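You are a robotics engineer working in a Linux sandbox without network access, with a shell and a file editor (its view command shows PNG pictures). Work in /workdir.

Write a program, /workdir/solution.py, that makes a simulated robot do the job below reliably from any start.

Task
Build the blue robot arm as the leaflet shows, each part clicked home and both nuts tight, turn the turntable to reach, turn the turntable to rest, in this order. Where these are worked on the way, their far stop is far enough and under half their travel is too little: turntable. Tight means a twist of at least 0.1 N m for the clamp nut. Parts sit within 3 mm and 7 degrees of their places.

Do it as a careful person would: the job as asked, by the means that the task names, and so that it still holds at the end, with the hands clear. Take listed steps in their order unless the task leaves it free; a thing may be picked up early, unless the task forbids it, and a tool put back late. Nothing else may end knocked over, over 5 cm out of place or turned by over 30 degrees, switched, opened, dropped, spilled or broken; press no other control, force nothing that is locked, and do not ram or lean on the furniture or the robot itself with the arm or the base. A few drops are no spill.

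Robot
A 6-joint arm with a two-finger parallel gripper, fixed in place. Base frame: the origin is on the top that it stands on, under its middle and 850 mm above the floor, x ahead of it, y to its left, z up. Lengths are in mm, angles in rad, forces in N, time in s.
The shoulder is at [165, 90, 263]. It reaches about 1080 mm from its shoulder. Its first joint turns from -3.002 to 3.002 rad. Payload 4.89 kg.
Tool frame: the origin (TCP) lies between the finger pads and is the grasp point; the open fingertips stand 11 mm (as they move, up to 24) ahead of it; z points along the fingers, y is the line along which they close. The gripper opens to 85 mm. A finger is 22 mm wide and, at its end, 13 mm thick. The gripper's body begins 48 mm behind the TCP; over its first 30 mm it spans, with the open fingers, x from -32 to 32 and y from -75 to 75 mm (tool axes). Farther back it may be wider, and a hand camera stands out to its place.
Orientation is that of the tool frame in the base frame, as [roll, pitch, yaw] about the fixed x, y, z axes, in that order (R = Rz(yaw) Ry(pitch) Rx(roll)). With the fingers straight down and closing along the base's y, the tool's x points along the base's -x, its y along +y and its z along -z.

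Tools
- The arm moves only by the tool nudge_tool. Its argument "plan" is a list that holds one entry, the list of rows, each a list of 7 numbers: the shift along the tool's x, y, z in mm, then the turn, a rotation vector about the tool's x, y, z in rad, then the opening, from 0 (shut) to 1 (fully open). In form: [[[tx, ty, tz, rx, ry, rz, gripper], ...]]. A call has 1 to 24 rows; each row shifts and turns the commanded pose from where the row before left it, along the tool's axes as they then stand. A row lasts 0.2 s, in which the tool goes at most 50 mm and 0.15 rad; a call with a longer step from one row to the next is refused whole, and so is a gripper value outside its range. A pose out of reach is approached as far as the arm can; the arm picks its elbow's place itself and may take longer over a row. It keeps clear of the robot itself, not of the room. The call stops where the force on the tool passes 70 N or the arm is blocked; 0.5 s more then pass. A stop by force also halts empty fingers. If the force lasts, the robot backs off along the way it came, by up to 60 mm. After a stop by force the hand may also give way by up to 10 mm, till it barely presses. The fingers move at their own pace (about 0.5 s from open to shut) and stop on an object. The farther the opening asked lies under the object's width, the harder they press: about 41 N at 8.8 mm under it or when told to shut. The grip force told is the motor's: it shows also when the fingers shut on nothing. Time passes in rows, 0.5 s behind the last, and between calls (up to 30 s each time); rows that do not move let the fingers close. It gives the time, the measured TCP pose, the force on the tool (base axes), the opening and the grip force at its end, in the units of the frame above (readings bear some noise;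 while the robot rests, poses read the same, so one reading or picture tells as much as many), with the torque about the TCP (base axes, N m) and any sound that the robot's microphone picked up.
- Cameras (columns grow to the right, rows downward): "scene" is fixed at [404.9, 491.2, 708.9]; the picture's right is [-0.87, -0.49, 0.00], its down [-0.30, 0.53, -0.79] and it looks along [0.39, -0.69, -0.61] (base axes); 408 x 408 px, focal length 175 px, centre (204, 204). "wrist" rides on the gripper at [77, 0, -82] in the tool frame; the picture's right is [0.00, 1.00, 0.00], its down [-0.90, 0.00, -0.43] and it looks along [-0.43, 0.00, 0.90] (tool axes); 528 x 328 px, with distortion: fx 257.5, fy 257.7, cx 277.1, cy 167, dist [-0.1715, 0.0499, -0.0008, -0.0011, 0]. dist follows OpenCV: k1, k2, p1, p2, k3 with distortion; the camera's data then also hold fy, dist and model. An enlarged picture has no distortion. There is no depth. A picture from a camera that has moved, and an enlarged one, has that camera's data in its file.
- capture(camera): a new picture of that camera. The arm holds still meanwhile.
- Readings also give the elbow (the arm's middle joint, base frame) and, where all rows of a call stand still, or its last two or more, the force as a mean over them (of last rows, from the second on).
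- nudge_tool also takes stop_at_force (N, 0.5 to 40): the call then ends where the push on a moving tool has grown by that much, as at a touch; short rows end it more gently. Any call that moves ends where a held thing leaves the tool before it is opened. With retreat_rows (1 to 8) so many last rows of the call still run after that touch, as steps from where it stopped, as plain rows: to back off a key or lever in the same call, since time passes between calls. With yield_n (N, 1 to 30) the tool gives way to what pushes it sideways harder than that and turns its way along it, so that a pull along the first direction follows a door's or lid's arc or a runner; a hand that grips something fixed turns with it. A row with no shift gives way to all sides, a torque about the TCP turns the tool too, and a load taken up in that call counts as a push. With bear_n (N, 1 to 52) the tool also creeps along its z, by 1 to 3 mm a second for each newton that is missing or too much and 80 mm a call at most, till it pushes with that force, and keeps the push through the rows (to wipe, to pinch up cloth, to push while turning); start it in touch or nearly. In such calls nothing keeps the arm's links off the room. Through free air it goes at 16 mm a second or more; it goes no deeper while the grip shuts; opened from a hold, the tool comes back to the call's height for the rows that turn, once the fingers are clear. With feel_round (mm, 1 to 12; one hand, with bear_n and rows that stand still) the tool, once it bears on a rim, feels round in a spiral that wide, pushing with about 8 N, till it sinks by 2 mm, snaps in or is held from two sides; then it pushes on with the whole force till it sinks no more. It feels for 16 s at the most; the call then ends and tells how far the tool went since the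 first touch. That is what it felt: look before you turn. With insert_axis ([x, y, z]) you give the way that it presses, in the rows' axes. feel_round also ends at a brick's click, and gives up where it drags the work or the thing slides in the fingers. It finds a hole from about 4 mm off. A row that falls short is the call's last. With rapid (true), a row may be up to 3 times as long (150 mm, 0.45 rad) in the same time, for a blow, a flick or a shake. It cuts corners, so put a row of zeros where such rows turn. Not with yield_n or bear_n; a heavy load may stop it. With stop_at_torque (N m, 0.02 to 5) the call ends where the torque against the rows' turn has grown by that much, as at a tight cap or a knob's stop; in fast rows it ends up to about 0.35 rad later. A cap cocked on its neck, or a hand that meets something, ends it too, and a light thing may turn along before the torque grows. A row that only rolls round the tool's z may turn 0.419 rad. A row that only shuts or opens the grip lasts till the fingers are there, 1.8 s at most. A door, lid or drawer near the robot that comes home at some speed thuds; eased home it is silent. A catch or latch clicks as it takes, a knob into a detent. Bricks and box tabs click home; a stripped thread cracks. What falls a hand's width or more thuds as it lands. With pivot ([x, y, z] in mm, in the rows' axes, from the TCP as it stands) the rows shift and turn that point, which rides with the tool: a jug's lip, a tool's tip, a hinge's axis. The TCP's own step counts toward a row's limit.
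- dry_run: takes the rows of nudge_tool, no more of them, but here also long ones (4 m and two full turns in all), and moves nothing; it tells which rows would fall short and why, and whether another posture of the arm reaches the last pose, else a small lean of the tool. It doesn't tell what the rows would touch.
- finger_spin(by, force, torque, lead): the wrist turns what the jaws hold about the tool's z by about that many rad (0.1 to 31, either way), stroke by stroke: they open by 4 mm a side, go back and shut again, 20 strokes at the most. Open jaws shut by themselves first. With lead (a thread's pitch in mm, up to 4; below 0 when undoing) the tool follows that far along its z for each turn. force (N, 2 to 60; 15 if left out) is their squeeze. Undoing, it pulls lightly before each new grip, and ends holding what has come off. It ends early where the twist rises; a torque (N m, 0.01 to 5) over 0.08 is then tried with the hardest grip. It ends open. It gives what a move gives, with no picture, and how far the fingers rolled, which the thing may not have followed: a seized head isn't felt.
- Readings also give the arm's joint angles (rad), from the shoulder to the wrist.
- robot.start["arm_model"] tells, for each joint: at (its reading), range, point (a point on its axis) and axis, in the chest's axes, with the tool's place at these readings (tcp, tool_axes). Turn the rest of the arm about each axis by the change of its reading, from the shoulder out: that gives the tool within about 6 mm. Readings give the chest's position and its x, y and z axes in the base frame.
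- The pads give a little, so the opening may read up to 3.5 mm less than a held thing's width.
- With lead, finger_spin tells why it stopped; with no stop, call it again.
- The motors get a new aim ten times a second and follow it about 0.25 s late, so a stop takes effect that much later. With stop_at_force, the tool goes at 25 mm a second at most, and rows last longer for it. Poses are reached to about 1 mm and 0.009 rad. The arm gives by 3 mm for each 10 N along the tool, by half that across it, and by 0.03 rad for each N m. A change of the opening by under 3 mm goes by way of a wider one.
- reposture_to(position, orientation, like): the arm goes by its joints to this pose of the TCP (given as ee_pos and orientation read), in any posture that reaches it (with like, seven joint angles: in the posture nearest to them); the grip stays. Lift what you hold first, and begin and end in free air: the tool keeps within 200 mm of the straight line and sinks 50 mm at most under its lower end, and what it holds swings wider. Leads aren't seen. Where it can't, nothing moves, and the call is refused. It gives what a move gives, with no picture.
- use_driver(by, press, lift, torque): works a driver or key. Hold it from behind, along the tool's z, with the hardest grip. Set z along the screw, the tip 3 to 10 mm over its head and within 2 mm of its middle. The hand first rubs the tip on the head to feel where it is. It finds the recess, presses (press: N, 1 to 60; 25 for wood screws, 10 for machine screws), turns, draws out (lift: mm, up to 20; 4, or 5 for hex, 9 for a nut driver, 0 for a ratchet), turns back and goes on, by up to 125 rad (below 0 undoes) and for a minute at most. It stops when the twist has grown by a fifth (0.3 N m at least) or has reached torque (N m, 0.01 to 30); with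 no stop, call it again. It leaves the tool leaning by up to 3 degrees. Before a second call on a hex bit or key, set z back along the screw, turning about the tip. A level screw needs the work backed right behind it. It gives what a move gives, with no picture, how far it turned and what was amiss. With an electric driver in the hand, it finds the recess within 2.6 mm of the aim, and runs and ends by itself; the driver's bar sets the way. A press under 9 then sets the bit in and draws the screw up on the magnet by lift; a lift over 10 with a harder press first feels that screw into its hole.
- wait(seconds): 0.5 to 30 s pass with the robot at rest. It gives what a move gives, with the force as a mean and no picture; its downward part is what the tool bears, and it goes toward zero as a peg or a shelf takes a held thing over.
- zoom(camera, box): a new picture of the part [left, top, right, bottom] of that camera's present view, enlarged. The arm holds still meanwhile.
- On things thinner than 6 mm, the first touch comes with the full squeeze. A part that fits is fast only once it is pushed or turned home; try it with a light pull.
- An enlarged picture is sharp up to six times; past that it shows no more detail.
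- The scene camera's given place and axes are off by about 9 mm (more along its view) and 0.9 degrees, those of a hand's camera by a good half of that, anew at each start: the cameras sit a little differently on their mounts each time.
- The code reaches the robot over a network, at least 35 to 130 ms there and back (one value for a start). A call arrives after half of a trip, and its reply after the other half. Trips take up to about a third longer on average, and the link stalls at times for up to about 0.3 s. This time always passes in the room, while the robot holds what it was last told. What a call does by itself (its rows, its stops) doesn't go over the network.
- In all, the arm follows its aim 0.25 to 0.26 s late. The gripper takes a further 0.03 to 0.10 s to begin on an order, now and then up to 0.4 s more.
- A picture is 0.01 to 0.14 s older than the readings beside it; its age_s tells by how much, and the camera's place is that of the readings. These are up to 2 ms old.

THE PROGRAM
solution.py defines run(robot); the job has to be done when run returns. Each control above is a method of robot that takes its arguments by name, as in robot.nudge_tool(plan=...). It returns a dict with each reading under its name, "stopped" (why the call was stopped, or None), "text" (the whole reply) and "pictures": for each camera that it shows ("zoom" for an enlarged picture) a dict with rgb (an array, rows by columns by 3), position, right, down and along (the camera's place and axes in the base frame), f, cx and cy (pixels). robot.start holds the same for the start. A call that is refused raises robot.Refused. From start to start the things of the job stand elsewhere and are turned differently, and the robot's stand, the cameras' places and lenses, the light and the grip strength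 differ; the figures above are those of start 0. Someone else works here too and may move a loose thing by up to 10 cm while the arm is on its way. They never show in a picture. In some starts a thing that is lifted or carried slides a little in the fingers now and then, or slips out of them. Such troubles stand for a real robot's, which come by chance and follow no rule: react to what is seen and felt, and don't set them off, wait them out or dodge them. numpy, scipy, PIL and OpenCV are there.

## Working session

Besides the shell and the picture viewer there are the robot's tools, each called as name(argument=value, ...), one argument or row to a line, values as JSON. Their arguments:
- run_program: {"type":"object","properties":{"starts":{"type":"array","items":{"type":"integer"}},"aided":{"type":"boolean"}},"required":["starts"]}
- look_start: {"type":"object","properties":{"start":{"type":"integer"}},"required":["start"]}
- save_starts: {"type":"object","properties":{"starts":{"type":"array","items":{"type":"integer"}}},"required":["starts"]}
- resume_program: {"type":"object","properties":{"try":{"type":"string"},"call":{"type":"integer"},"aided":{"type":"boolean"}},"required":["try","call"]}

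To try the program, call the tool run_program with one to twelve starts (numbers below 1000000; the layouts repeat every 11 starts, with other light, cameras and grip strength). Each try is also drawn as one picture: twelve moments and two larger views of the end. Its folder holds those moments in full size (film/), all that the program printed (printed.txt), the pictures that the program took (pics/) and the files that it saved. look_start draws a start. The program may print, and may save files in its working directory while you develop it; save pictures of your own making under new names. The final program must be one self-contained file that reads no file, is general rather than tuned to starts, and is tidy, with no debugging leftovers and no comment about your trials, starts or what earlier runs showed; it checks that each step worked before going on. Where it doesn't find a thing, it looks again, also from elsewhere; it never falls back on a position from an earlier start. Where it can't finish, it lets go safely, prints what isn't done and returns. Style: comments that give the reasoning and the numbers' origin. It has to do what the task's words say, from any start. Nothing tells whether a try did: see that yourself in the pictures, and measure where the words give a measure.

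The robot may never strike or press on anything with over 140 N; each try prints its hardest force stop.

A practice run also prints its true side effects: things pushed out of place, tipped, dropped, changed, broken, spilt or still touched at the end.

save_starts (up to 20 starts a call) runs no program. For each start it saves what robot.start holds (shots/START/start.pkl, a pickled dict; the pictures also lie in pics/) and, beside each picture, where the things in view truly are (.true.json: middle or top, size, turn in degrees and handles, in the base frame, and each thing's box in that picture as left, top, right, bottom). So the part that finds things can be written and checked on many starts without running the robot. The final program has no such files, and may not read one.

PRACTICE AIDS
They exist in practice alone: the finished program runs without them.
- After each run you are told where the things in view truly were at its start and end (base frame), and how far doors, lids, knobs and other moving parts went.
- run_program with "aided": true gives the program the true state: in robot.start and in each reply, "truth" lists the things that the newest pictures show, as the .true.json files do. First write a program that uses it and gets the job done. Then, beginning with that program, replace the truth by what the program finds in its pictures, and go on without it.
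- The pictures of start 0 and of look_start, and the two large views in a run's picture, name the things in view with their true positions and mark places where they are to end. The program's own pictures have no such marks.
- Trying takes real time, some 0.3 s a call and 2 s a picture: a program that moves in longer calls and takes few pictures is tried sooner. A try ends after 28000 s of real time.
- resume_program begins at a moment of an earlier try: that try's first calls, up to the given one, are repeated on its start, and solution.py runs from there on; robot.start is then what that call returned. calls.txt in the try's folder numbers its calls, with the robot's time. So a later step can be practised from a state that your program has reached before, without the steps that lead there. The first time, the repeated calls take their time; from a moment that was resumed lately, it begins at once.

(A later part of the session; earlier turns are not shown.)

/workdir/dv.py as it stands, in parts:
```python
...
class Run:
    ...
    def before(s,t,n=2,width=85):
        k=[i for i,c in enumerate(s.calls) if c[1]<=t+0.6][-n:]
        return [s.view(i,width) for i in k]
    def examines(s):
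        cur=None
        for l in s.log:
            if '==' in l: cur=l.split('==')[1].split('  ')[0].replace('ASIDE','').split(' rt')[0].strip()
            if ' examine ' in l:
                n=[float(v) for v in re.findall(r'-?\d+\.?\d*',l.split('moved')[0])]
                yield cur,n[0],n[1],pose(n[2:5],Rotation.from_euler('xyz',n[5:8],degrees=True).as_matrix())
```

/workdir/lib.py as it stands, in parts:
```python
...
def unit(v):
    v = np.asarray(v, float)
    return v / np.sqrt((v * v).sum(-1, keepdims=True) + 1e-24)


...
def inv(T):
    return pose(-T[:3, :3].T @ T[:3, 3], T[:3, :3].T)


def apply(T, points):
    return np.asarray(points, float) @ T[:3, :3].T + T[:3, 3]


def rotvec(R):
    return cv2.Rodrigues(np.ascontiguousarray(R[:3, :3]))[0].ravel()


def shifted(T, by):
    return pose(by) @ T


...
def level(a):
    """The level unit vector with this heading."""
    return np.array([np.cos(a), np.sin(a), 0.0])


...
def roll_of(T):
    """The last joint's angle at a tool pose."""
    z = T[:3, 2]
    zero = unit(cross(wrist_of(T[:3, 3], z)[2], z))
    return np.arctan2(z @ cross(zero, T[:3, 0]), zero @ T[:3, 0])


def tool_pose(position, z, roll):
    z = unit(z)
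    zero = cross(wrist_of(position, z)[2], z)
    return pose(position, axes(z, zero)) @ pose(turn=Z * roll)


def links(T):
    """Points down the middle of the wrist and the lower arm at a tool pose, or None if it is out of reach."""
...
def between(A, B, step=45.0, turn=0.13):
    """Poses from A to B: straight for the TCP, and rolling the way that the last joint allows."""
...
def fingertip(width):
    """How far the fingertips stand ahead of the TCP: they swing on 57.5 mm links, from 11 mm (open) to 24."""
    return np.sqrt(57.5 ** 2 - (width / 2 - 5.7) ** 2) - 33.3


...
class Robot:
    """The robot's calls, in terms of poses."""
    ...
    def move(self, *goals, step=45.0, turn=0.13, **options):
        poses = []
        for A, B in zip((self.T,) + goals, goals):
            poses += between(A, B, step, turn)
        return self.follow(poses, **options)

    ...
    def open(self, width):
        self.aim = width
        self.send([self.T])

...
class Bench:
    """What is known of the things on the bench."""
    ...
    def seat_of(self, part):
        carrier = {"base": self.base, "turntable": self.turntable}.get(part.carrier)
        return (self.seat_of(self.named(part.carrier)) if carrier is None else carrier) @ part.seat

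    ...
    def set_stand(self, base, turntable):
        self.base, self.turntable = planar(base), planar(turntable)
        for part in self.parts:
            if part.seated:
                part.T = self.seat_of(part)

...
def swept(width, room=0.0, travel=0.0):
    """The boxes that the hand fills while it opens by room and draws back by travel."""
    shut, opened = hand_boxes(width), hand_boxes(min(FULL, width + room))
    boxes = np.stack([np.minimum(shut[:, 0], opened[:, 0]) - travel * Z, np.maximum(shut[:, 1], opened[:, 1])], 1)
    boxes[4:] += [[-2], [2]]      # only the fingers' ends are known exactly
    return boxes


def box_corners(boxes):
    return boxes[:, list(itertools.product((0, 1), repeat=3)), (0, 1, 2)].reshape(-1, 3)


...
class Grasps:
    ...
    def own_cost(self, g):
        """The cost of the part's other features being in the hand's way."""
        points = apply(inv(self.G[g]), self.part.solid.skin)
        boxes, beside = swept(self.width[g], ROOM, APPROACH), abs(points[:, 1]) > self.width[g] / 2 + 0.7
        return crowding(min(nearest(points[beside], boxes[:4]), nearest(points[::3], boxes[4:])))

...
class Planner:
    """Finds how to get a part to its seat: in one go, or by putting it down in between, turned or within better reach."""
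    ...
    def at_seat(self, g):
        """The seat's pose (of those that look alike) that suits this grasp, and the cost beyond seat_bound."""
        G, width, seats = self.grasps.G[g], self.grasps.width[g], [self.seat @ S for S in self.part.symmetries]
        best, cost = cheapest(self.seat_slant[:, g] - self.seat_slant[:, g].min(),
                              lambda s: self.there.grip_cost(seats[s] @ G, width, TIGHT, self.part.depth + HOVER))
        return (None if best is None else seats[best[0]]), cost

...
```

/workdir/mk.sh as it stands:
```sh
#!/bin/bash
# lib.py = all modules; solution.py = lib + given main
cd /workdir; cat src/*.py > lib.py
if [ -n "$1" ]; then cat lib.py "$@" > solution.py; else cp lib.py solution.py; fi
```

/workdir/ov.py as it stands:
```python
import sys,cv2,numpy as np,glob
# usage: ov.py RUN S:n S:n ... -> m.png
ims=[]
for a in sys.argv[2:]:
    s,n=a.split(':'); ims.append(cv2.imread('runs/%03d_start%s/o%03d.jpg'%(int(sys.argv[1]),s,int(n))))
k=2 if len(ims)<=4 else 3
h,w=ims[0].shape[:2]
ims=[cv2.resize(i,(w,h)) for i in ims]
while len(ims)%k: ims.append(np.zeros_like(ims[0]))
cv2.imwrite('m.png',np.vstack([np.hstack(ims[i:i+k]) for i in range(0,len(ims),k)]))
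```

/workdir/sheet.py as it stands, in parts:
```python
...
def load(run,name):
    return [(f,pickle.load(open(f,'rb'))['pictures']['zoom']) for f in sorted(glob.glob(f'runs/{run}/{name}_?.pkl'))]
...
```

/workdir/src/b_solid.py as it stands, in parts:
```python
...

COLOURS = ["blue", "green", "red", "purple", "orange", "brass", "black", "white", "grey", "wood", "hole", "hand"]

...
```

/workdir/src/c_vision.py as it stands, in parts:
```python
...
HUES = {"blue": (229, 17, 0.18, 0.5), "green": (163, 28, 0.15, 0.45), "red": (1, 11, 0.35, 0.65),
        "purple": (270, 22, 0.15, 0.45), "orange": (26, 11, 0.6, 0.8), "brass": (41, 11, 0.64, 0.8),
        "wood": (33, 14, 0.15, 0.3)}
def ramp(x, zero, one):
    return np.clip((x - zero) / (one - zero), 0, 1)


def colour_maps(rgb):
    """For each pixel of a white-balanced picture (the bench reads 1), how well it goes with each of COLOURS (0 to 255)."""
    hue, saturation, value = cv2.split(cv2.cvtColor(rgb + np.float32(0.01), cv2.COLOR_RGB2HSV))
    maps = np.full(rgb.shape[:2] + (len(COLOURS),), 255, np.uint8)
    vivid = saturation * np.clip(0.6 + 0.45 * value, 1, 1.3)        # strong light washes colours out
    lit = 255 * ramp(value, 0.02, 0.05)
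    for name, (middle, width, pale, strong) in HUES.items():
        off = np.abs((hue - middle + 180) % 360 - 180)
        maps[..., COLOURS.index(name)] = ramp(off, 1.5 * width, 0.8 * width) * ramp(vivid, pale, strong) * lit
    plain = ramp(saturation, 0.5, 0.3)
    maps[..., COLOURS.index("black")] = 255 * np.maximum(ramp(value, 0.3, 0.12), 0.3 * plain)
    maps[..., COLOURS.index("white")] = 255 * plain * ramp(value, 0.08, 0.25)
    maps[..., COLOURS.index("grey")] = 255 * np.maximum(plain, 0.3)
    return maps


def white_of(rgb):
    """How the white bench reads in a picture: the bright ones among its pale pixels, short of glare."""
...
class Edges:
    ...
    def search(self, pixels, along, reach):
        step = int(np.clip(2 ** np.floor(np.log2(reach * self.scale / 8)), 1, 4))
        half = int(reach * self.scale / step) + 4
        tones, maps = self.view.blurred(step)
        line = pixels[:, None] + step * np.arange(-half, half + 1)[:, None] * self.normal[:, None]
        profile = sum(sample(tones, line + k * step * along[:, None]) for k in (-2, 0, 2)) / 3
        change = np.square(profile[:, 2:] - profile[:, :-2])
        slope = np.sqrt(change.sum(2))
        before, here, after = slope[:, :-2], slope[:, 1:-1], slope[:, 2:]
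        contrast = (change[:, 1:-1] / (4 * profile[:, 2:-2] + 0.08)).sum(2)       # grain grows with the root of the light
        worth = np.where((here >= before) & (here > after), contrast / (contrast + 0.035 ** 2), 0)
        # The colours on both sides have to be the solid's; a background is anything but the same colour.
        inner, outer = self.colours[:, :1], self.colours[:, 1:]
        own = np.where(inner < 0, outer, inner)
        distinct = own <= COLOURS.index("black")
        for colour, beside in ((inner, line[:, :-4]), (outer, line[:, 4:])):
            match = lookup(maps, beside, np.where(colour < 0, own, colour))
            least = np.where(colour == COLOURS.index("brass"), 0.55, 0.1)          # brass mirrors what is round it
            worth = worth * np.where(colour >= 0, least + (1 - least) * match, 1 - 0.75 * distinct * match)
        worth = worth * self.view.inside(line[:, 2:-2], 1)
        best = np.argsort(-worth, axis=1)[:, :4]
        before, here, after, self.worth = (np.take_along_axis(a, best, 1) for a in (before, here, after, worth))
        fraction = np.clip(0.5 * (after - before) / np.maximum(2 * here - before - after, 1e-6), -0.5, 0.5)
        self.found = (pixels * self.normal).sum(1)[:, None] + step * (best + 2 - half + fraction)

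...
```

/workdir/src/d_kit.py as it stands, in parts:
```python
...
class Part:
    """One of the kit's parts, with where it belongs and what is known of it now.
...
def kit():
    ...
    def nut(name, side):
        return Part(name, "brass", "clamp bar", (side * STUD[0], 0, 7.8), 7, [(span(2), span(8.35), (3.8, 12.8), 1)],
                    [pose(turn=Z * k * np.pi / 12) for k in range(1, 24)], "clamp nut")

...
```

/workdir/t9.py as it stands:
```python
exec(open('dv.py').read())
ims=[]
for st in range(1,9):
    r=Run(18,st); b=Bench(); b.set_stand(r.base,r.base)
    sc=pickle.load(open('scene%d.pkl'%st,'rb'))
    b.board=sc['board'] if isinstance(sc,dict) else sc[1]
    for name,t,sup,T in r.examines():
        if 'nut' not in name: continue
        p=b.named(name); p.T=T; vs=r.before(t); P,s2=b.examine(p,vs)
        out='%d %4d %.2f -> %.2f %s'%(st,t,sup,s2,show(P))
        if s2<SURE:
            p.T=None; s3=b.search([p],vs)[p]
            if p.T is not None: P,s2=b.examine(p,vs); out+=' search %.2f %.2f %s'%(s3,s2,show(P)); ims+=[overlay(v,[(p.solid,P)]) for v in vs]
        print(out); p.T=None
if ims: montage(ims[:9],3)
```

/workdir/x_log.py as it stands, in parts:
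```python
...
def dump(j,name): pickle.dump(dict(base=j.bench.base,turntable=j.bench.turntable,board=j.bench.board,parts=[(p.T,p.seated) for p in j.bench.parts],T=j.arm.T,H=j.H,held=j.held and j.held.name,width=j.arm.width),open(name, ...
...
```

View /workdir/m.png

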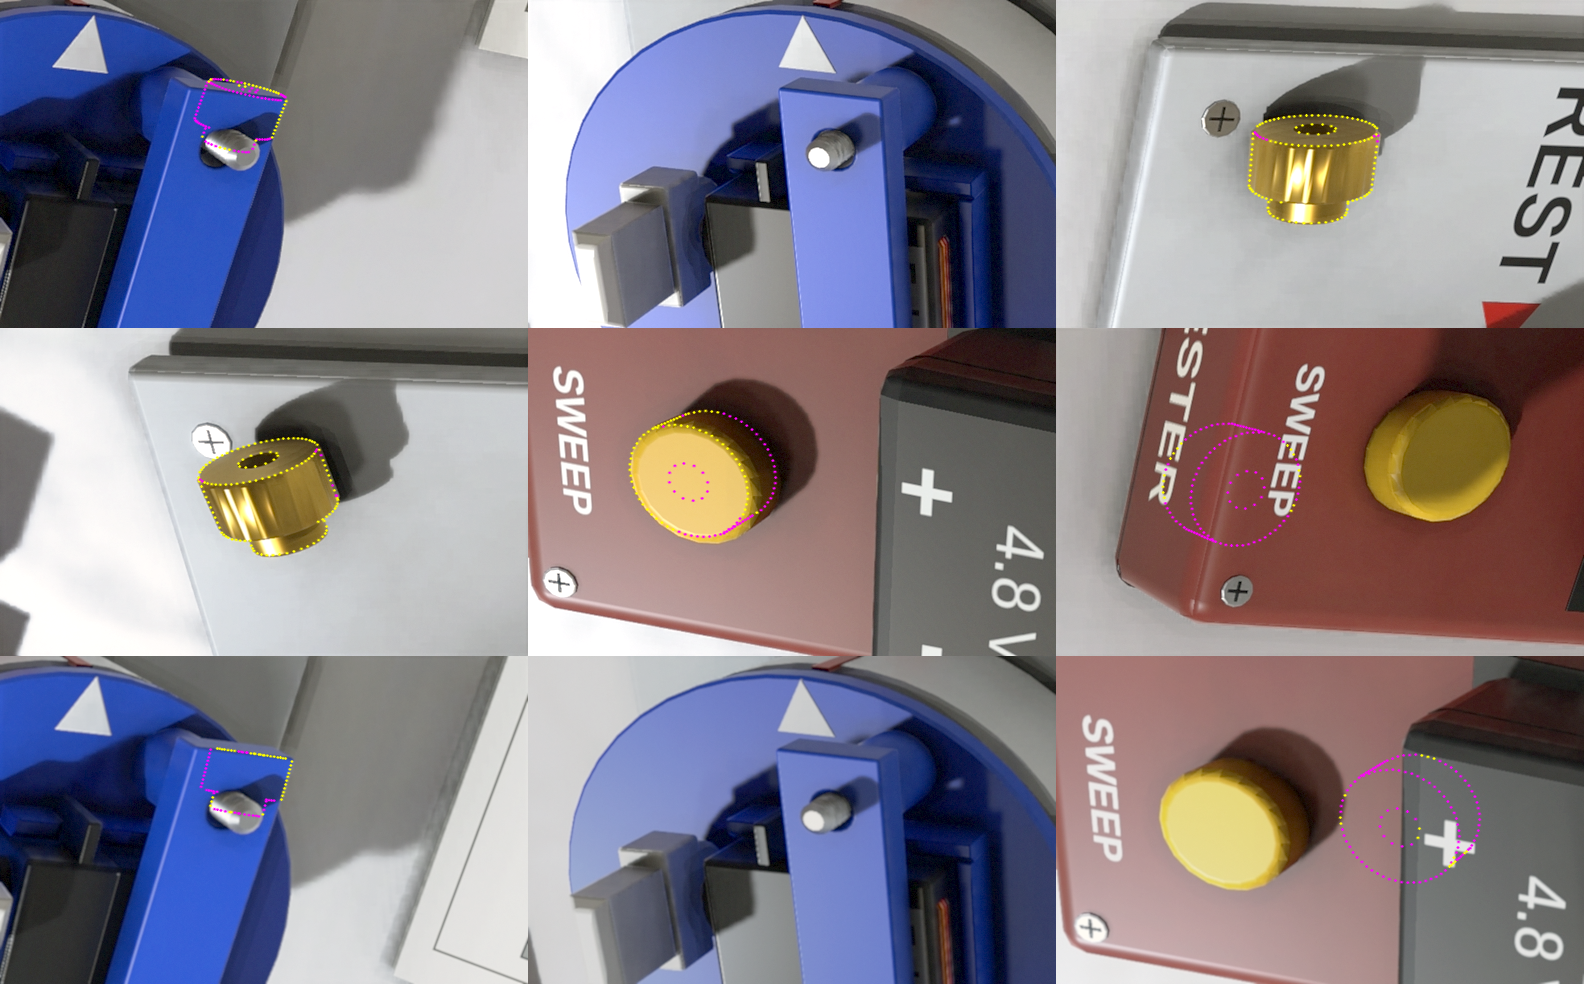

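```bash
cd /workdir && python3 - <<'EOF'
p='src/c_vision.py'; s=open(p).read()
s=s.replace("""            least = np.where(colour == COLOURS.index("brass"), 0.55, 0.1)          # brass mirrors what is round it
            worth = worth * np.where(colour >= 0, least + (1 - least) * match, 1 - 0.75 * distinct * match)
""","""            worth = worth * np.where(colour >= 0, 0.1 + 0.9 * match, 1 - 0.75 * distinct * match)
""")
s=s.replace('"brass": (41, 11, 0.64, 0.8)','"gold": (41, 11, 0.64, 0.8)')
s=s.replace("""    maps[..., COLOURS.index("grey")] = 255 * np.maximum(plain, 0.3)
""","""    maps[..., COLOURS.index("grey")] = 255 * np.maximum(plain, 0.3)
    # Brass is golden only in places; elsewhere it gleams or mirrors the bench.
    sheen = np.maximum(0.7 * ramp(abs(hue - 44), 24, 14) * ramp(saturation, 0.05, 0.2), 0.3 * plain)
    maps[..., COLOURS.index("brass")] = np.maximum(maps[..., COLOURS.index("gold")], 255 * sheen)
""")
open(p,'w').write(s)
p='src/b_solid.py'; s=open(p).read()
s=s.replace('''COLOURS = ["blue", "green", "red", "purple", "orange", "brass", "black", "white", "grey", "wood", "hole", "hand"]''',
'''# Those up to black are rare enough on the bench to tell a part from its background.
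COLOURS = ["blue", "green", "red", "purple", "orange", "gold", "black", "brass", "white", "grey", "wood", "hole", "hand"]''')
open(p,'w').write(s)
p='src/d_kit.py'; s=open(p).read()
s=s.replace('Part(name, "brass", "clamp bar"','Part(name, "gold", "clamp bar"')
open(p,'w').write(s)
EOF
./mk.sh x_log.py; OMP_NUM_THREADS=1 timeout 500 python3 -u t9.py; cat all4.sh; cat t7.py | head -40
```

```text
1  277 0.38 -> 0.52 [ 644.8 -616.2    8. ] [-0.1  0.1  5.4]
1  448 0.46 -> 0.62 [ 481.4 -533.7    8. ] [0.2 0.1 9.5]
2  252 0.33 -> 0.58 [934.3 -23.5   8. ] [ -0.    0.  118.9]
2  320 0.02 -> 0.04 [840.4 222.1  97.9] [ 1.8 -2.9  1.1]
2  334 0.14 -> 0.46 [792.5 162.5  17.3] [ -0.  -90.    9.6]
2  334 0.19 -> 0.33 [783.7 161.3   9.4] [ 5.6 -3.6 72.6] search 0.46 0.46 [792.5 162.5  17.3] [-180.   -89.9 -170.3]
2  423 0.03 -> 0.07 [301.2 188.8   0.5] [  5.2 -22.9 -22.7] search 0.25 0.25 [295.1 205.2   0. ] [ 0.   0.1 -1.3]
3  273 0.39 -> 0.57 [ 532.4 -506.7    8. ] [ 0.1 -0.1  4.7]
3  448 0.41 -> 0.59 [ 284.7 -224.1    0. ] [0.1 0.2 2.4]
3  477 0.53 -> 0.64 [ 448.6 -414.1    8. ] [  0.1  -0.  127.6]
4  292 0.38 -> 0.59 [474.3  11.6   0. ] [ 0.1  0.2 -1.9]
4  322 0.46 -> 0.60 [689.5   2.3   8. ] [ -0.2   0.1 -98.2]
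4  503 0.41 -> 0.59 [ 748.1 -110.1    0. ] [0.1 0.1 8.7]
5  297 0.32 -> 0.59 [481.5 122.6  -0. ] [-0.  -0.  -2.3]
5  480 0.30 -> 0.60 [858.3 -95.3   0. ] [0.1 0.2 2.1]
5  514 0.50 -> 0.61 [609.3   6.2   8. ] [  -0.     0.2 -179.1]
6  253 0.48 -> 0.58 [515.5  23.8   8. ] [-0.1 -0.  -3.1]
6  471 0.28 -> 0.47 [946.1  28.6   0. ] [-0.1  0.   2.7]
6  471 0.29 -> 0.47 [946.2  28.6   0. ] [  0.2  -0.1 -91.5]
6  501 0.46 -> 0.60 [670.4  23.5   8. ] [ -0.   -0.1 171.9]
7  238 0.39 -> 0.55 [307.5  65.1   0. ] [  0.    0.1 -12.9]
7  270 0.53 -> 0.64 [629.1 -16.2   8. ] [  0.   -0.1 153.9]
7  461 0.35 -> 0.51 [797.7   4.1   8. ] [ 0.1  0.  -1.1]
8  267 0.30 -> 0.56 [725.6  52.1   8. ] [0.1 0.  6.4]
8  334 0.02 -> 0.03 [834.7 218.1  98.7] [  0.5   0.  178.2]
8  387 0.22 -> 0.54 [994.3 100.    0. ] [  0.    0.1 -17.8]
8  462 0.03 -> 0.08 [297.7 189.7  -0.1] [ 2.7 -3.   8.2] search 0.26 0.25 [295. 205.   0.] [ 0.2 -0.2  0.9]
./mk.sh; export OMP_NUM_THREADS=1 OPENBLAS_NUM_THREADS=1; (python3 -u t4.py 0 1 2 3 4 > o1.txt &  python3 -u t4.py 5 6 7 8 9 10 > o2.txt; wait); cat o1.txt o2.txt; python3 errs.py
exec(open('dv.py').read())
cal=pickle.load(open('cal.pkl','rb'))
for s in map(int,sys.argv[1:]):
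    E=pickle.load(open('runs/014_start%d/data.pkl'%s,'rb'))
    _,mount,B=cal[s]; w=white_of(E[1]['rgb']); V=[mkview(d,mount,w) for d in E]; S=V[8:]
    b=Bench(); b.base=b.turntable=planar(B)
    sc,b.board=b.spot_board(S); b.fit_board(S); print(s,sc,show(b.board))
    best=b.search(b.parts,S); print('   ',np.array(list(best.values())))
    pickle.dump((b.base,b.board,[p.T for p in b.parts]),open('scene%d.pkl'%s,'wb'))
```

```bash
cd /workdir && sed -n '/== upper arm/,$p' runs/018_start1/log.txt | cut -c1-250 | head -14; echo; sed -n '/== upper arm/,/== elbow/p' runs/018_start5/log.txt | cut -c1-170 | grep -v "examine\|regard" | head -50; echo; sed -n '/== upper arm/,/== elbow/p' runs/018_start6/log.txt | cut -c1-170
```

```text
 632 == upper arm  rt 1052 cpu 155
 638   examine 0.55 [ 371.5 -298.6    7.8][ 92.2  -0.1 -70.5] moved 0.6 0.02 ['o29', 'o30']
 638   take w39.8+7 tip[-12.  10. 104.] dir[ 0.  -0.5 -0.9] lean 62 roll 0.5 cost 7.0 seat 
 647      nudge_ {} [ 241.8 -335.3  110. ] F [-0.9  0.1 -0.9] w46.9 ["out of reach, approached as far as the arm can: row 17 (row 17: the arm would meet the robot's body; short by "]
 647   SETBACK the arm stopped on its way: out of reach
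 648 == upper arm  rt 1070 cpu 160
 653   examine 0.51 [ 371.6 -298.8    7.8][ 92.2  -0.1 -70.6] moved 0.1 0.00 ['o31', 'o32']
 653   take w39.8+7 tip[-12.  10. 104.] dir[ 0.  -0.5 -0.9] lean 62 roll 0.5 cost 8.5 seat 
 660      nudge_ {} [ 242.4 -334.5  112.2] F [ 0.5  0.8 -0.2] w47.3 ["out of reach, approached as far as the arm can: row 16 (row 16: the arm would meet the robot's body; short by "]
 660   SETBACK the arm stopped on its way: out of reach
 661 == upper arm  rt 1083 cpu 164
 666   examine 0.51 [ 371.8 -298.6    7.8][ 92.2   0.1 -70.6] moved 0.3 0.00 ['o33', 'o34']
 666   take w39.8+7 tip[-12.  10. 104.] dir[ 0.  -0.5 -0.9] lean 62 roll 0.5 cost 10.2 seat 
 674      nudge_ {} [ 242.6 -333.7  111.6] F [0.3 0.1 0.6] w46.9 ["out of reach, approached as far as the arm can: row 17 (row 17: the arm would meet the robot's body; short by "]

 682 == upper arm  rt 976 cpu 119
 687   take w39.8+12 tip[-12.   9. 101.] dir[ 0.  -0.5 -0.9] lean 57 roll 2.3 cost 4.5 seat 
 704   holds w40.1 [-0.5  0.   0.7][0. 0. 0.]
 710      nudge_ {} h=32.7 F [ 0.1 -0.3  0.3] w0.0 ['heard: thud', 'stopped in row 9: the held thing left the tool']
 710   SETBACK it slipped out of the fingers
 710 == upper arm  rt 1011 cpu 121
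 716   search 2 {'upper arm': 0.0}
 752   search 2 {'upper arm': 0.6}
 783   take w13.8+12 tip[-3.  0. 11.] dir[-1.  0. -0.] lean 6 roll 0.1 cost 32.3 PARK 
 799   holds w14.2 [-0.6  0.   0.5][0. 0. 0.]
 808      nudge_ {'stop_at_force': 3} h=-70.7 F [ 1.1 -0.3  0.7] w14.2 ['stopped in row 10: force']
 810 == upper arm  rt 1154 cpu 186
 817   take w13.8+12 tip[ 1.  0. 10.] dir[-0.7  0.   0.7] lean 56 roll -1.1 cost 26.1 PARK 
 838   holds w14.4 [ 0.2  0.  -0.4][ 0.  -0.2  0. ]
 848      nudge_ {'stop_at_force': 3} h=26.9 F [0.7 0.5 1.2] w14.4 ['stopped in row 10: force']
 850 == upper arm  rt 1201 cpu 193
 857   take w13.8+12 tip[-1.  0. 10.] dir[0.7 0.  0.7] lean 45 roll 1.0 cost 12.4 PARK 
 868   holds w14.0 [-0.1  0.  -0.1][0.  0.2 0. ]
 868   SETBACK no free way was found
 868   SETBACK no free way was found
 874      nudge_ {'stop_at_force': 3} h=26.0 F [0.6 0.2 0.7] w14.0 ['stopped in row 16: force']
 877 == upper arm  rt 1229 cpu 197
 882   take w23.8+12 tip[ 0.  0. 11.] dir[0.  0.9 0.5] lean 60 roll -0.3 cost 12.5 PARK 
 894   holds w24.1 [0.3 0.  0.6][0.  0.1 0. ]
 894   SETBACK no free way was found
 894   SETBACK no free way was found
 901      nudge_ {'stop_at_force': 3} h=26.4 F [-0.2 -0.3  0.7] w24.1 ['stopped in row 18: force']
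 903 == upper arm  rt 1257 cpu 201
 909   take w13.8+12 tip[-1.  0. 10.] dir[0.7 0.  0.7] lean 45 roll 1.0 cost 13.9 PARK 
 920   holds w14.0 [ 1.5  0.  -0.3][ 0. -0.  0.]
 920   SETBACK no free way was found
 920   SETBACK no free way was found
 927      nudge_ {'stop_at_force': 3} h=26.3 F [ 0.1 -0.9  0.4] w14.0 ['stopped in row 15: force']
 929 == upper arm  rt 1289 cpu 205
 936   take w23.8+12 tip[ 0.  0. 11.] dir[0.  0.9 0.5] lean 60 roll -0.3 cost 14.0 PARK 
 949   holds w24.0 [ 0.   0.  -0.9][ 0.  -0.2  0. ]
 954      nudge_ {'stop_at_force': 3} h=26.4 F [ 1.1 -0.4  0.5] w24.0 ['stopped in row 10: force']
 956 == upper arm  rt 1318 cpu 209
 962   take w23.8+12 tip[ 0.  0. 11.] dir[0.  0.9 0.5] lean 60 roll -0.3 cost 14.0 PARK 
 973   holds w24.1 [-0.2  0.   0.4][0.  0.1 0. ]
 973   SETBACK no free way was found
 973   SETBACK no free way was found
 981 == upper arm  rt 1344 cpu 213
 987   take w23.8+12 tip[ 0. -0. 11.] dir[ 0.  -0.9  0.5] lean 60 roll -0.9 cost 14.7 PARK 
1002   holds w23.8 [-1.2  0.   0.4][ 0.  -0.2  0. ]
1002   SETBACK no free way was found
1002   SETBACK no free way was found
1011      nudge_ {'stop_at_force': 3} h=26.3 F [ 0.  -0.1  0.4] w23.8 ['stopped in row 18: force']
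1013 == upper arm  rt 1379 cpu 217
1020   take w39.8+12 tip[-12.  16.  97.] dir[0.  0.9 0.5] lean 60 roll -0.3 cost 14.0 PARK 

 674 == upper arm  rt 1086 cpu 160
 680   examine 0.52 [744.4  -2.1  16.1][ 92.7   0.9 -23.8] moved 0.3 0.01 ['o31', 'o32']
 680   take w39.8+12 tip[-12.  19.  99.] dir[ 0.  -0.5 -0.9] lean 63 roll 1.0 cost 6.4 seat 
 698   holds w39.9 [-0.2  0.   0.2][0.  0.3 0. ]
 698   SETBACK no free way was found
 698   SETBACK no free way was found
 715      nudge_ {'stop_at_force': 3} h=-73.9 F [-0.3 -0.4  0.8] w39.9 ['stopped in row 24: force']
 717 == upper arm  rt 1136 cpu 167
 725   examine 0.58 [746.1 129.9  11.9][ 90.   -0.1 -23.7] moved 2.8 0.04 ['o33', 'o34']
 725   take w39.8+12 tip[-12.  19.  99.] dir[ 0.  -0.5 -0.9] lean 60 roll 1.3 cost 8.2 seat 
 743   holds w40.3 [0.1 0.  0.6][0.  0.1 0. ]
 748   regard kept 0.53 free 0.73 [ 1.3 -0.6  0.6][-0.2 -0.1  0.2] SLIP 0.73 [ 1.3 -0.7  0.6][-0.2 -0.1  0.2]
 748   track 0.51 [-0.5  0.9  0. ][0.  0.  0.1] angle -0.4 ['o35']
 756      nudge_ {'stop_at_force': 4} h=-0.2 F [ 0.   1.1 -1.3] w40.3 ['heard: snap', 'stopped in row 10: force']
 756   home True [-0.3 -0.2 -0.2][-0.2 -0.  -0.3]
 758   sits upper arm True 0.75 0.73 [0.3 0.1 0.4][-0.2 -0.4 -0.2] ['o36']
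 758 == elbow servo  rt 1182 cpu 173
```

```bash
cd /workdir && grep -A12 "1013 == upper" runs/018_start5/log.txt | cut -c1-150 | grep -v regard; cat > t10.py <<'EOF'
exec(open('dv.py').read())
b=Bench(); b.base,b.board,Ts=pickle.load(open('scene%s.pkl'%sys.argv[1],'rb')); b.turntable=b.base
if sys.argv[1]=='6': b.set_stand(shifted(b.base,[-43,-10,0]),shifted(b.base,[-43,-10,0]))
for p,T in zip(b.parts,Ts): p.T=T
for p in b.parts:
    if len(sys.argv)<3 or any(a in p.name for a in sys.argv[2:]):
        t0=time.time(); pl=Planner(b,p); flat,on,nx=pl.onward; gr=p.grasps
        print(p.name,'%.0fs'%(time.time()-t0))
        for k,R in enumerate(p.rests):
            g=nx[k]
            if g is None: print('   up',R[2].round(2)+0,'NO WAY'); continue
            later=flat[:,g]+on; to=later.argmin(); direct=flat[k,g]+gr.hold[g]+pl.seat_bound[g]+gr.own_cost(g)+pl.at_seat(g)[1]
            print('  ',k,'up',R[2].round(2)+0,'steady %.2f cost %.1f'%(p.steadiness[k],on[k]),'w%.1f'%gr.width[g],'tip',apply(gr.G[g],Z*fingertip(gr.width[g])).round(0)+0,'dir',gr.G[g][:3,2].round(1)+0,'hold %.1f'%gr.hold[g],'SEAT push %.1f'%gr.push[g] if abs(direct-on[k])<1e-6 else '-> %d'%to)
    p.seated=True; p.T=b.seat_of(p)
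EOF
OMP_NUM_THREADS=1 timeout 500 python3 -u t10.py 5
```

```text
1013 == upper arm  rt 1379 cpu 217
1020   examine 0.53 [630.2  36.4 116.6][179.9   0.3 -59.8] moved 0.6 0.01 ['o53', 'o54']
1020   take w39.8+12 tip[-12.  16.  97.] dir[0.  0.9 0.5] lean 60 roll -0.3 cost 14.0 PARK 
1035   holds w40.0 [ 0.8  0.  -0.1][0. 0. 0.]
1035   SETBACK no free way was found
1035   SETBACK no free way was found
1041      nudge_ {'stop_at_force': 3} h=149.2 F [ 0.2 -0.4 -0.7] w0.1 ['heard: thud', 'stopped in row 4: the held thing left the tool']
1043 == upper arm  rt 1413 cpu 223
1050   examine 0.02 [611.5  15.2 239.5][178.5  -3.7 -61.7] moved 0.9 0.08 ['o55', 'o56']
1050   search 2 {'upper arm': 0.59}
1050   examine 0.59 [734.2  41.4  15.7][ 92.2   0.1 -70.1] moved 0.0 0.00 ['o57', 'o58']
1057   examine 0.57 [734.2  41.4  15.8][ 92.2  -0.1 -70.1] moved 0.1 0.00 ['o59', 'o60']
1057   take w39.8+12 tip[-12.  19.  99.] dir[ 0.  -0.5 -0.9] lean 62 roll 2.6 cost 7.5 seat 
battery pack 4s
   0 up [ 0.  0. -1.] steady 0.95 cost 16.8 w51.7 tip [ 0.  1. 10.] dir [ 0.  -0.7  0.7] hold 0.7 -> 2
   1 up [0. 0. 1.] steady 0.93 cost 1.3 w29.7 tip [ 4.  0. 15.] dir [ 0.3  0.  -1. ] hold 0.8 SEAT push 0.0
   2 up [0. 1. 0.] steady 0.62 cost 9.0 w51.7 tip [ 0.  1. 12.] dir [ 0.  -0.7 -0.7] hold 0.7 -> 1
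   3 up [ 0. -1.  0.] steady 0.62 cost 9.0 w51.7 tip [ 0. -1. 12.] dir [ 0.   0.7 -0.7] hold 0.7 -> 1
   4 up [1. 0. 0.] steady 0.39 cost 9.2 w29.7 tip [14.  0. 10.] dir [-0.7  0.  -0.7] hold 0.7 -> 1
   5 up [-1.  0.  0.] steady 0.38 cost 9.2 w29.7 tip [-14.   0.  10.] dir [ 0.7  0.  -0.7] hold 0.7 -> 1
control board 1s
   up [ 0.08  0.   -1.  ] NO WAY
   1 up [0. 0. 1.] steady 0.78 cost 1.9 w35.8 tip [-5.  0.  5.] dir [ 0.  0. -1.] hold 0.9 SEAT push 0.1
   up [ 0.   -0.87  0.49] NO WAY
shoulder servo 4s
   0 up [0. 0. 1.] steady 0.92 cost 3.0 w36.7 tip [15.  0. 13.] dir [ 0.  0. -1.] hold 1.1 SEAT push 1.0
   1 up [ 0.   -0.37 -0.93] steady 0.60 cost 20.4 w36.7 tip [8. 0. 7.] dir [-0.5  0.   0.9] hold 0.8 -> 3
   2 up [ 0. -1.  0.] steady 0.39 cost 15.8 w39.5 tip [ 0.  8. 21.] dir [ 0.   0.7 -0.7] hold 3.9 -> 0
   3 up [ 0.96 -0.26  0.  ] steady 0.34 cost 11.6 w36.7 tip [13.  0.  9.] dir [-0.7  0.  -0.7] hold 1.0 -> 0
   4 up [-0.58  0.81  0.  ] steady 0.27 cost 11.7 w39.5 tip [ 0.  6. 11.] dir [ 0.  -0.7 -0.7] hold 0.7 -> 0
   5 up [-0.96 -0.26  0.  ] steady 0.31 cost 19.4 w20.2 tip [-8. -3. 10.] dir [ 1.  -0.3  0. ] hold 0.6 -> 4
clamp bar 3s
   0 up [0. 0. 1.] steady 1.12 cost 1.5 w15.9 tip [0. 0. 3.] dir [ 0.  0. -1.] hold 0.9 SEAT push 0.0
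   up [ 0. -1.  0.] NO WAY
left clamp nut 2s
   up [ 0.  0. -1.] NO WAY
   1 up [0. 0. 1.] steady 0.60 cost 2.7 w16.7 tip [0. 0. 5.] dir [ 0.  0. -1.] hold 2.6 SEAT push 0.0
   2 up [0.71 0.71 0.  ] steady 0.16 cost 26.2 w16.7 tip [0. 0. 3.] dir [ 0.9  0.  -0.5] hold 2.7 -> 3
   3 up [0.12 0.78 0.61] steady 0.13 cost 14.0 w16.7 tip [6. 0. 9.] dir [ 0.7  0.  -0.7] hold 2.3 -> 1
right clamp nut 2s
   up [ 0.  0. -1.] NO WAY
   1 up [0. 0. 1.] steady 0.60 cost 2.7 w16.7 tip [0. 0. 5.] dir [ 0.  0. -1.] hold 2.6 SEAT push 0.0
   2 up [0.71 0.71 0.  ] steady 0.16 cost 26.2 w16.7 tip [0. 0. 3.] dir [ 0.9  0.  -0.5] hold 2.7 -> 3
   3 up [0.12 0.78 0.61] steady 0.13 cost 14.0 w16.7 tip [6. 0. 9.] dir [ 0.7  0.  -0.7] hold 2.3 -> 1
upper arm 2s
   0 up [ 0.    1.   -0.04] steady 0.99 cost 4.6 w39.8 tip [-12.   9. 101.] dir [ 0.  -0.5 -0.9] hold 1.0 SEAT push 1.2
   1 up [-1.    0.   -0.04] steady 0.50 cost 4.2 w13.8 tip [-3.  0. 13.] dir [ 0.9  0.  -0.5] hold 1.2 SEAT push 0.2
   2 up [ 0.   -0.97  0.26] steady 0.74 cost 3.2 w39.8 tip [-12.  12.  99.] dir [ 0.   0.5 -0.9] hold 0.9 SEAT push 0.8
   3 up [0.98 0.   0.2 ] steady 0.51 cost 26.2 w13.8 tip [ 1.  0. 11.] dir [-0.9  0.   0.5] hold 1.1 -> 4
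   4 up [ 0.  0. -1.] steady 0.13 cost 14.9 w13.8 tip [-1.  0. 10.] dir [0.7 0.  0.7] hold 1.2 -> 1
elbow servo 5s
   0 up [0. 0. 1.] steady 0.82 cost 2.9 w31.3 tip [ 0. 10. 11.] dir [ 0.  0. -1.] hold 1.5 SEAT push 0.4
   1 up [ 0.   -0.43 -0.9 ] steady 0.61 cost 22.8 w31.3 tip [ 0. 12.  7.] dir [ 0.  -0.5  0.9] hold 2.3 -> 6
   2 up [ 0. -1.  0.] steady 0.36 cost 21.0 w17.0 tip [ 7. -2.  8.] dir [-0.5  0.9  0. ] hold 0.7 -> 4
   3 up [-0.73  0.69  0.  ] steady 0.20 cost 19.1 w17.0 tip [-1.  3.  8.] dir [ 0.3 -1.   0. ] hold 0.6 -> 6
   4 up [ 0.93 -0.36  0.  ] steady 0.30 cost 13.3 w29.6 tip [ 9.  0. 14.] dir [-0.9  0.  -0.5] hold 2.2 -> 0
   5 up [-0.93 -0.36  0.  ] steady 0.28 cost 21.0 w17.0 tip [-5.  3.  8.] dir [ 0.9 -0.5  0. ] hold 0.6 -> 6
   6 up [0. 1. 0.] steady 0.15 cost 10.2 w31.3 tip [ 0.  1. 18.] dir [ 0.  -0.7 -0.7] hold 4.0 SEAT push 1.4
servo clip 3s
   0 up [0. 1. 0.] steady 0.89 cost 3.7 w48.4 tip [ 0.  4. 14.] dir [ 0.  -0.5 -0.9] hold 1.1 SEAT push 0.0
   1 up [ 0.  0. -1.] steady 0.68 cost 12.4 w48.4 tip [ 0.  2. 15.] dir [ 0.  -0.7  0.7] hold 1.4 -> 0
   2 up [0. 0. 1.] steady 0.36 cost 1.3 w48.4 tip [ 0. -5. 11.] dir [ 0.  0. -1.] hold 0.8 SEAT push 0.0
   3 up [1. 0. 0.] steady 0.27 cost 10.1 w13.9 tip [-8.  0. 18.] dir [ 0.5  0.  -0.9] hold 0.9 -> 2
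forearm 2s
   0 up [ 0. -1.  0.] steady 0.95 cost 12.2 w16.0 tip [-101.   -4.   27.] dir [ 0.   0.5 -0.9] hold 2.7 -> 2
   1 up [0. 1. 0.] steady 0.93 cost 12.0 w16.0 tip [-101.    4.   27.] dir [ 0.  -0.5 -0.9] hold 2.7 -> 2
   2 up [0. 0. 1.] steady 0.50 cost 1.2 w13.8 tip [0. 0. 7.] dir [ 0.  0. -1.] hold 0.8 SEAT push 0.0
   up [-0.16  0.   -0.99] NO WAY
claw plate 1s
   0 up [0. 0. 1.] steady 1.22 cost 0.8 w13.8 tip [ 0.  0. 10.] dir [ 0.  0. -1.] hold 0.6 SEAT push 0.0
   1 up [ 0.05  0.   -1.  ] steady 0.60 cost 14.3 w49.6 tip [-48.   0.   9.] dir [0.5 0.  0.9] hold 1.0 -> 6
   up [-0.08 -0.81 -0.58] NO WAY
   up [-0.08  0.81 -0.58] NO WAY
   up [-0.33 -0.95  0.  ] NO WAY
   up [-0.33  0.95  0.  ] NO WAY
   6 up [-1.  0.  0.] steady 0.18 cost 4.7 w13.8 tip [ 3.  0. 15.] dir [ 0.7  0.  -0.7] hold 1.0 SEAT push 0.1
claw servo 5s
   0 up [1. 0. 0.] steady 0.97 cost 14.7 w32.0 tip [ 2.  0. 12.] dir [-0.9  0.  -0.5] hold 4.9 -> 2
   1 up [-1.  0.  0.] steady 0.97 cost 14.7 w32.0 tip [-2.  0. 12.] dir [ 0.9  0.  -0.5] hold 4.9 -> 2
   2 up [0. 0. 1.] steady 0.44 cost 2.3 w32.0 tip [ 0.  0. 13.] dir [ 0.  0. -1.] hold 2.1 SEAT push 0.0
   3 up [0.   0.96 0.29] steady 0.41 cost 9.7 w11.9 tip [ 0.  0. 10.] dir [ 0.  -0.5 -0.9] hold 0.6 -> 2
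   4 up [ 0.   -0.57 -0.82] steady 0.30 cost 17.3 w11.9 tip [ 0.  1. 11.] dir [0.  1.  0.3] hold 0.6 -> 5
   5 up [ 0.   -0.96  0.29] steady 0.37 cost 9.7 w11.9 tip [ 0.  0. 10.] dir [ 0.   0.5 -0.9] hold 0.6 -> 2
green claw finger 1s
   0 up [0. 0. 1.] steady 1.14 cost 3.2 w9.2 tip [-19.  -8.   4.] dir [ 0.  0. -1.] hold 0.6 SEAT push 1.6
   up [ 0.04  0.   -1.  ] NO WAY
   up [-0.26  0.96  0.  ] NO WAY
blue claw finger 1s
   0 up [0. 0. 1.] steady 1.15 cost 3.6 w9.2 tip [-19.   8.   4.] dir [ 0.  0. -1.] hold 0.6 SEAT push 1.6
   up [ 0.04  0.   -1.  ] NO WAY
   up [-0.26 -0.96  0.  ] NO WAY<string>:1493: RuntimeWarning: invalid value encountered in subtract
```

```bash
cd /workdir
cat > x3.py <<'EOF'
import pickle
def run(robot):
    a=Robot(robot); rng=np.random.default_rng(1); out=[]
    a.move(tool_pose(np.array([560,-150,400.]),-Z,0))
    while len(out)<900:
        r=rng.uniform(200,560); b=rng.uniform(-1.7,0.9); p=np.array([r*np.cos(b),r*np.sin(b),rng.uniform(20,200)])
        z=unit(np.tan(rng.uniform(0,1.15))*level(rng.uniform(0,6.28))-Z); T=tool_pose(p,z,rng.uniform(-2.9,2.9))
        far=tool_pose(np.array([600*np.cos(b),600*np.sin(b),330]),-Z,roll_of(T))
        if links(T) is None or apply(T,box_corners(swept(50)))[:,2].min()<0: continue
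        ps=between(a.T,far,300,1.2)+between(far,T,60,.3)
        if any(links(P) is None for P in ps) or len(ps)>24: continue
        rows=[]; last=a.T
        for P in ps:
            s=inv(last)@P; rows.append([*map(float,s[:3,3]),*map(float,rotvec(s)),.6]); last=P
        try: t=robot.dry_run(plan=[rows])['text']
        except robot.Refused as e: t='REFUSED '+str(e)
        out.append((ps,t))
    pickle.dump(out,open('dry.pkl','wb'))
EOF
./mk.sh x3.py
```

```text
(no output)
```

run_program(
  starts=[1],
  aided=true,
)

```text
start 1: the program ran to its end; ended at 61 s after 901 calls; force stops 0; side effects: none; picture: runs/020_start1/film.png
truly, at the start (base frame, mm): robot arm base middle [771.0, -481.0, 31.0], turned -45.0 degrees; clamp bar middle [785.0, -751.0, 4.0], turned -66.0 degrees; control board middle [737.0, -609.0, 10.0], turned 165.0 degrees; battery pack middle [565.0, -559.0, 19.0], turned 1.0 degrees; shoulder servo middle [486.0, -330.0, 24.0], turned -15.0 degrees; clamp nut middle [482.0, -534.0, 15.0], turned 172.0 degrees; upper arm middle [317.0, -308.0, 19.0], turned -70.0 degrees; elbow servo middle [363.0, -204.0, 18.0], turned 167.0 degrees; servo clip middle [268.0, -263.0, 13.0], turned -83.0 degrees; forearm middle [380.0, -513.0, 26.0], turned 157.0 degrees; claw plate middle [563.0, -437.0, 19.0], turned 170.0 degrees; claw servo middle [473.0, -621.0, 15.0], turned -166.0 degrees; claw finger middle [359.0, -365.0, 14.0], turned 122.0 degrees; claw finger middle [605.0, -666.0, 14.0], turned -110.0 degrees; turntable middle [762.0, -467.0, 68.0], turned to 0.0 degrees (shut 0.0, open 120.0); plywood parts board middle [506.0, -498.0, 12.0], turned -45.0 degrees
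truly, at the end (base frame, mm): robot arm base middle [771.0, -481.0, 31.0], turned -45.0 degrees; clamp bar middle [785.0, -751.0, 4.0], turned -66.0 degrees; control board middle [737.0, -609.0, 10.0], turned 165.0 degrees; battery pack middle [565.0, -559.0, 19.0], turned 1.0 degrees; shoulder servo middle [486.0, -330.0, 24.0], turned -15.0 degrees; clamp nut middle [645.0, -616.0, 15.0], turned 176.0 degrees; clamp nut middle [482.0, -534.0, 15.0], turned 172.0 degrees; upper arm middle [317.0, -308.0, 19.0], turned -70.0 degrees; elbow servo middle [363.0, -204.0, 18.0], turned 167.0 degrees; servo clip middle [268.0, -263.0, 13.0], turned -83.0 degrees; forearm middle [380.0, -513.0, 26.0], turned 157.0 degrees; claw plate middle [563.0, -437.0, 19.0], turned 170.0 degrees; claw servo middle [473.0, -621.0, 15.0], turned -166.0 degrees; claw finger middle [359.0, -365.0, 14.0], turned 122.0 degrees; claw finger middle [605.0, -666.0, 14.0], turned -110.0 degrees; turntable middle [762.0, -467.0, 68.0], turned to 0.0 degrees (shut 0.0, open 120.0)
truly, parts that move: turntable turns from 0 (shut) to 120 (open) degrees: 0 at the start, 0 to 0 on the way, 0 at the end; terminals drawer slides from 0 (shut) to 118 (open) mm: 0 at the start, 0 to 0 on the way, 0 at the end
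```

```bash
cd /workdir && python3 - <<'EOF'
import pickle,re,collections
d=pickle.load(open('runs/020_start1/dry.pkl','rb'))
c=collections.Counter(re.sub(r'[\d.\-]+','#',t)[:260] for _,t in d)
for k,v in c.most_common(8): print(v,k)
print([t for _,t in d if 'body' in t][:2])
EOF
```

```text
775 every row is in reach
26 would fall short: row # (row #: the arm would meet the robot's body; short by # mm and # rad; no clear posture reaches the last pose from here; it does with the tool turned by [#, #, #] rad about the base axes)
19 would fall short: row #, # (row #: the arm would meet the robot's body; short by # mm and # rad; no clear posture reaches the last pose from here; it does with the tool turned by [#, #, #] rad about the base axes)
17 would fall short: row #, #, # (row #: the arm would meet the robot's body; short by # mm and # rad; no clear posture reaches the last pose from here; it does with the tool turned by [#, #, #] rad about the base axes)
14 would fall short: row # (row #: the arm would meet the robot's body; short by # mm and # rad; another posture of the arm reaches the last pose)
7 would fall short: row #, #, #, # (row #: the arm would meet the robot's body; short by # mm and # rad; no clear posture reaches the last pose from here; it does with the tool turned by [#, #, #] rad about the base axes)
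7 would fall short: row #, #, #, #, # (row #: the arm would meet the robot's body; short by # mm and # rad; no clear posture reaches the last pose from here; it does with the tool turned by [#, #, #] rad about the base axes)
7 would fall short: row #, # (row #: the arm would meet the robot's body; short by # mm and # rad; another posture of the arm reaches the last pose)
["would fall short: row 10, 11, 12 (row 10: the arm would meet the robot's body; short by 47.0 mm and 0.122 rad; no clear posture reaches the last pose from here; it does with the tool turned by [-0.349, 0.384, 0.087] rad about the base axes)", "would fall short: row 7 (row 7: the arm would meet the robot's body; short by 5.0 mm and 0.017 rad; no clear posture reaches the last pose from here; it does with the tool turned by [0.0, 0.14, -0.209] rad about the base axes)"]
```

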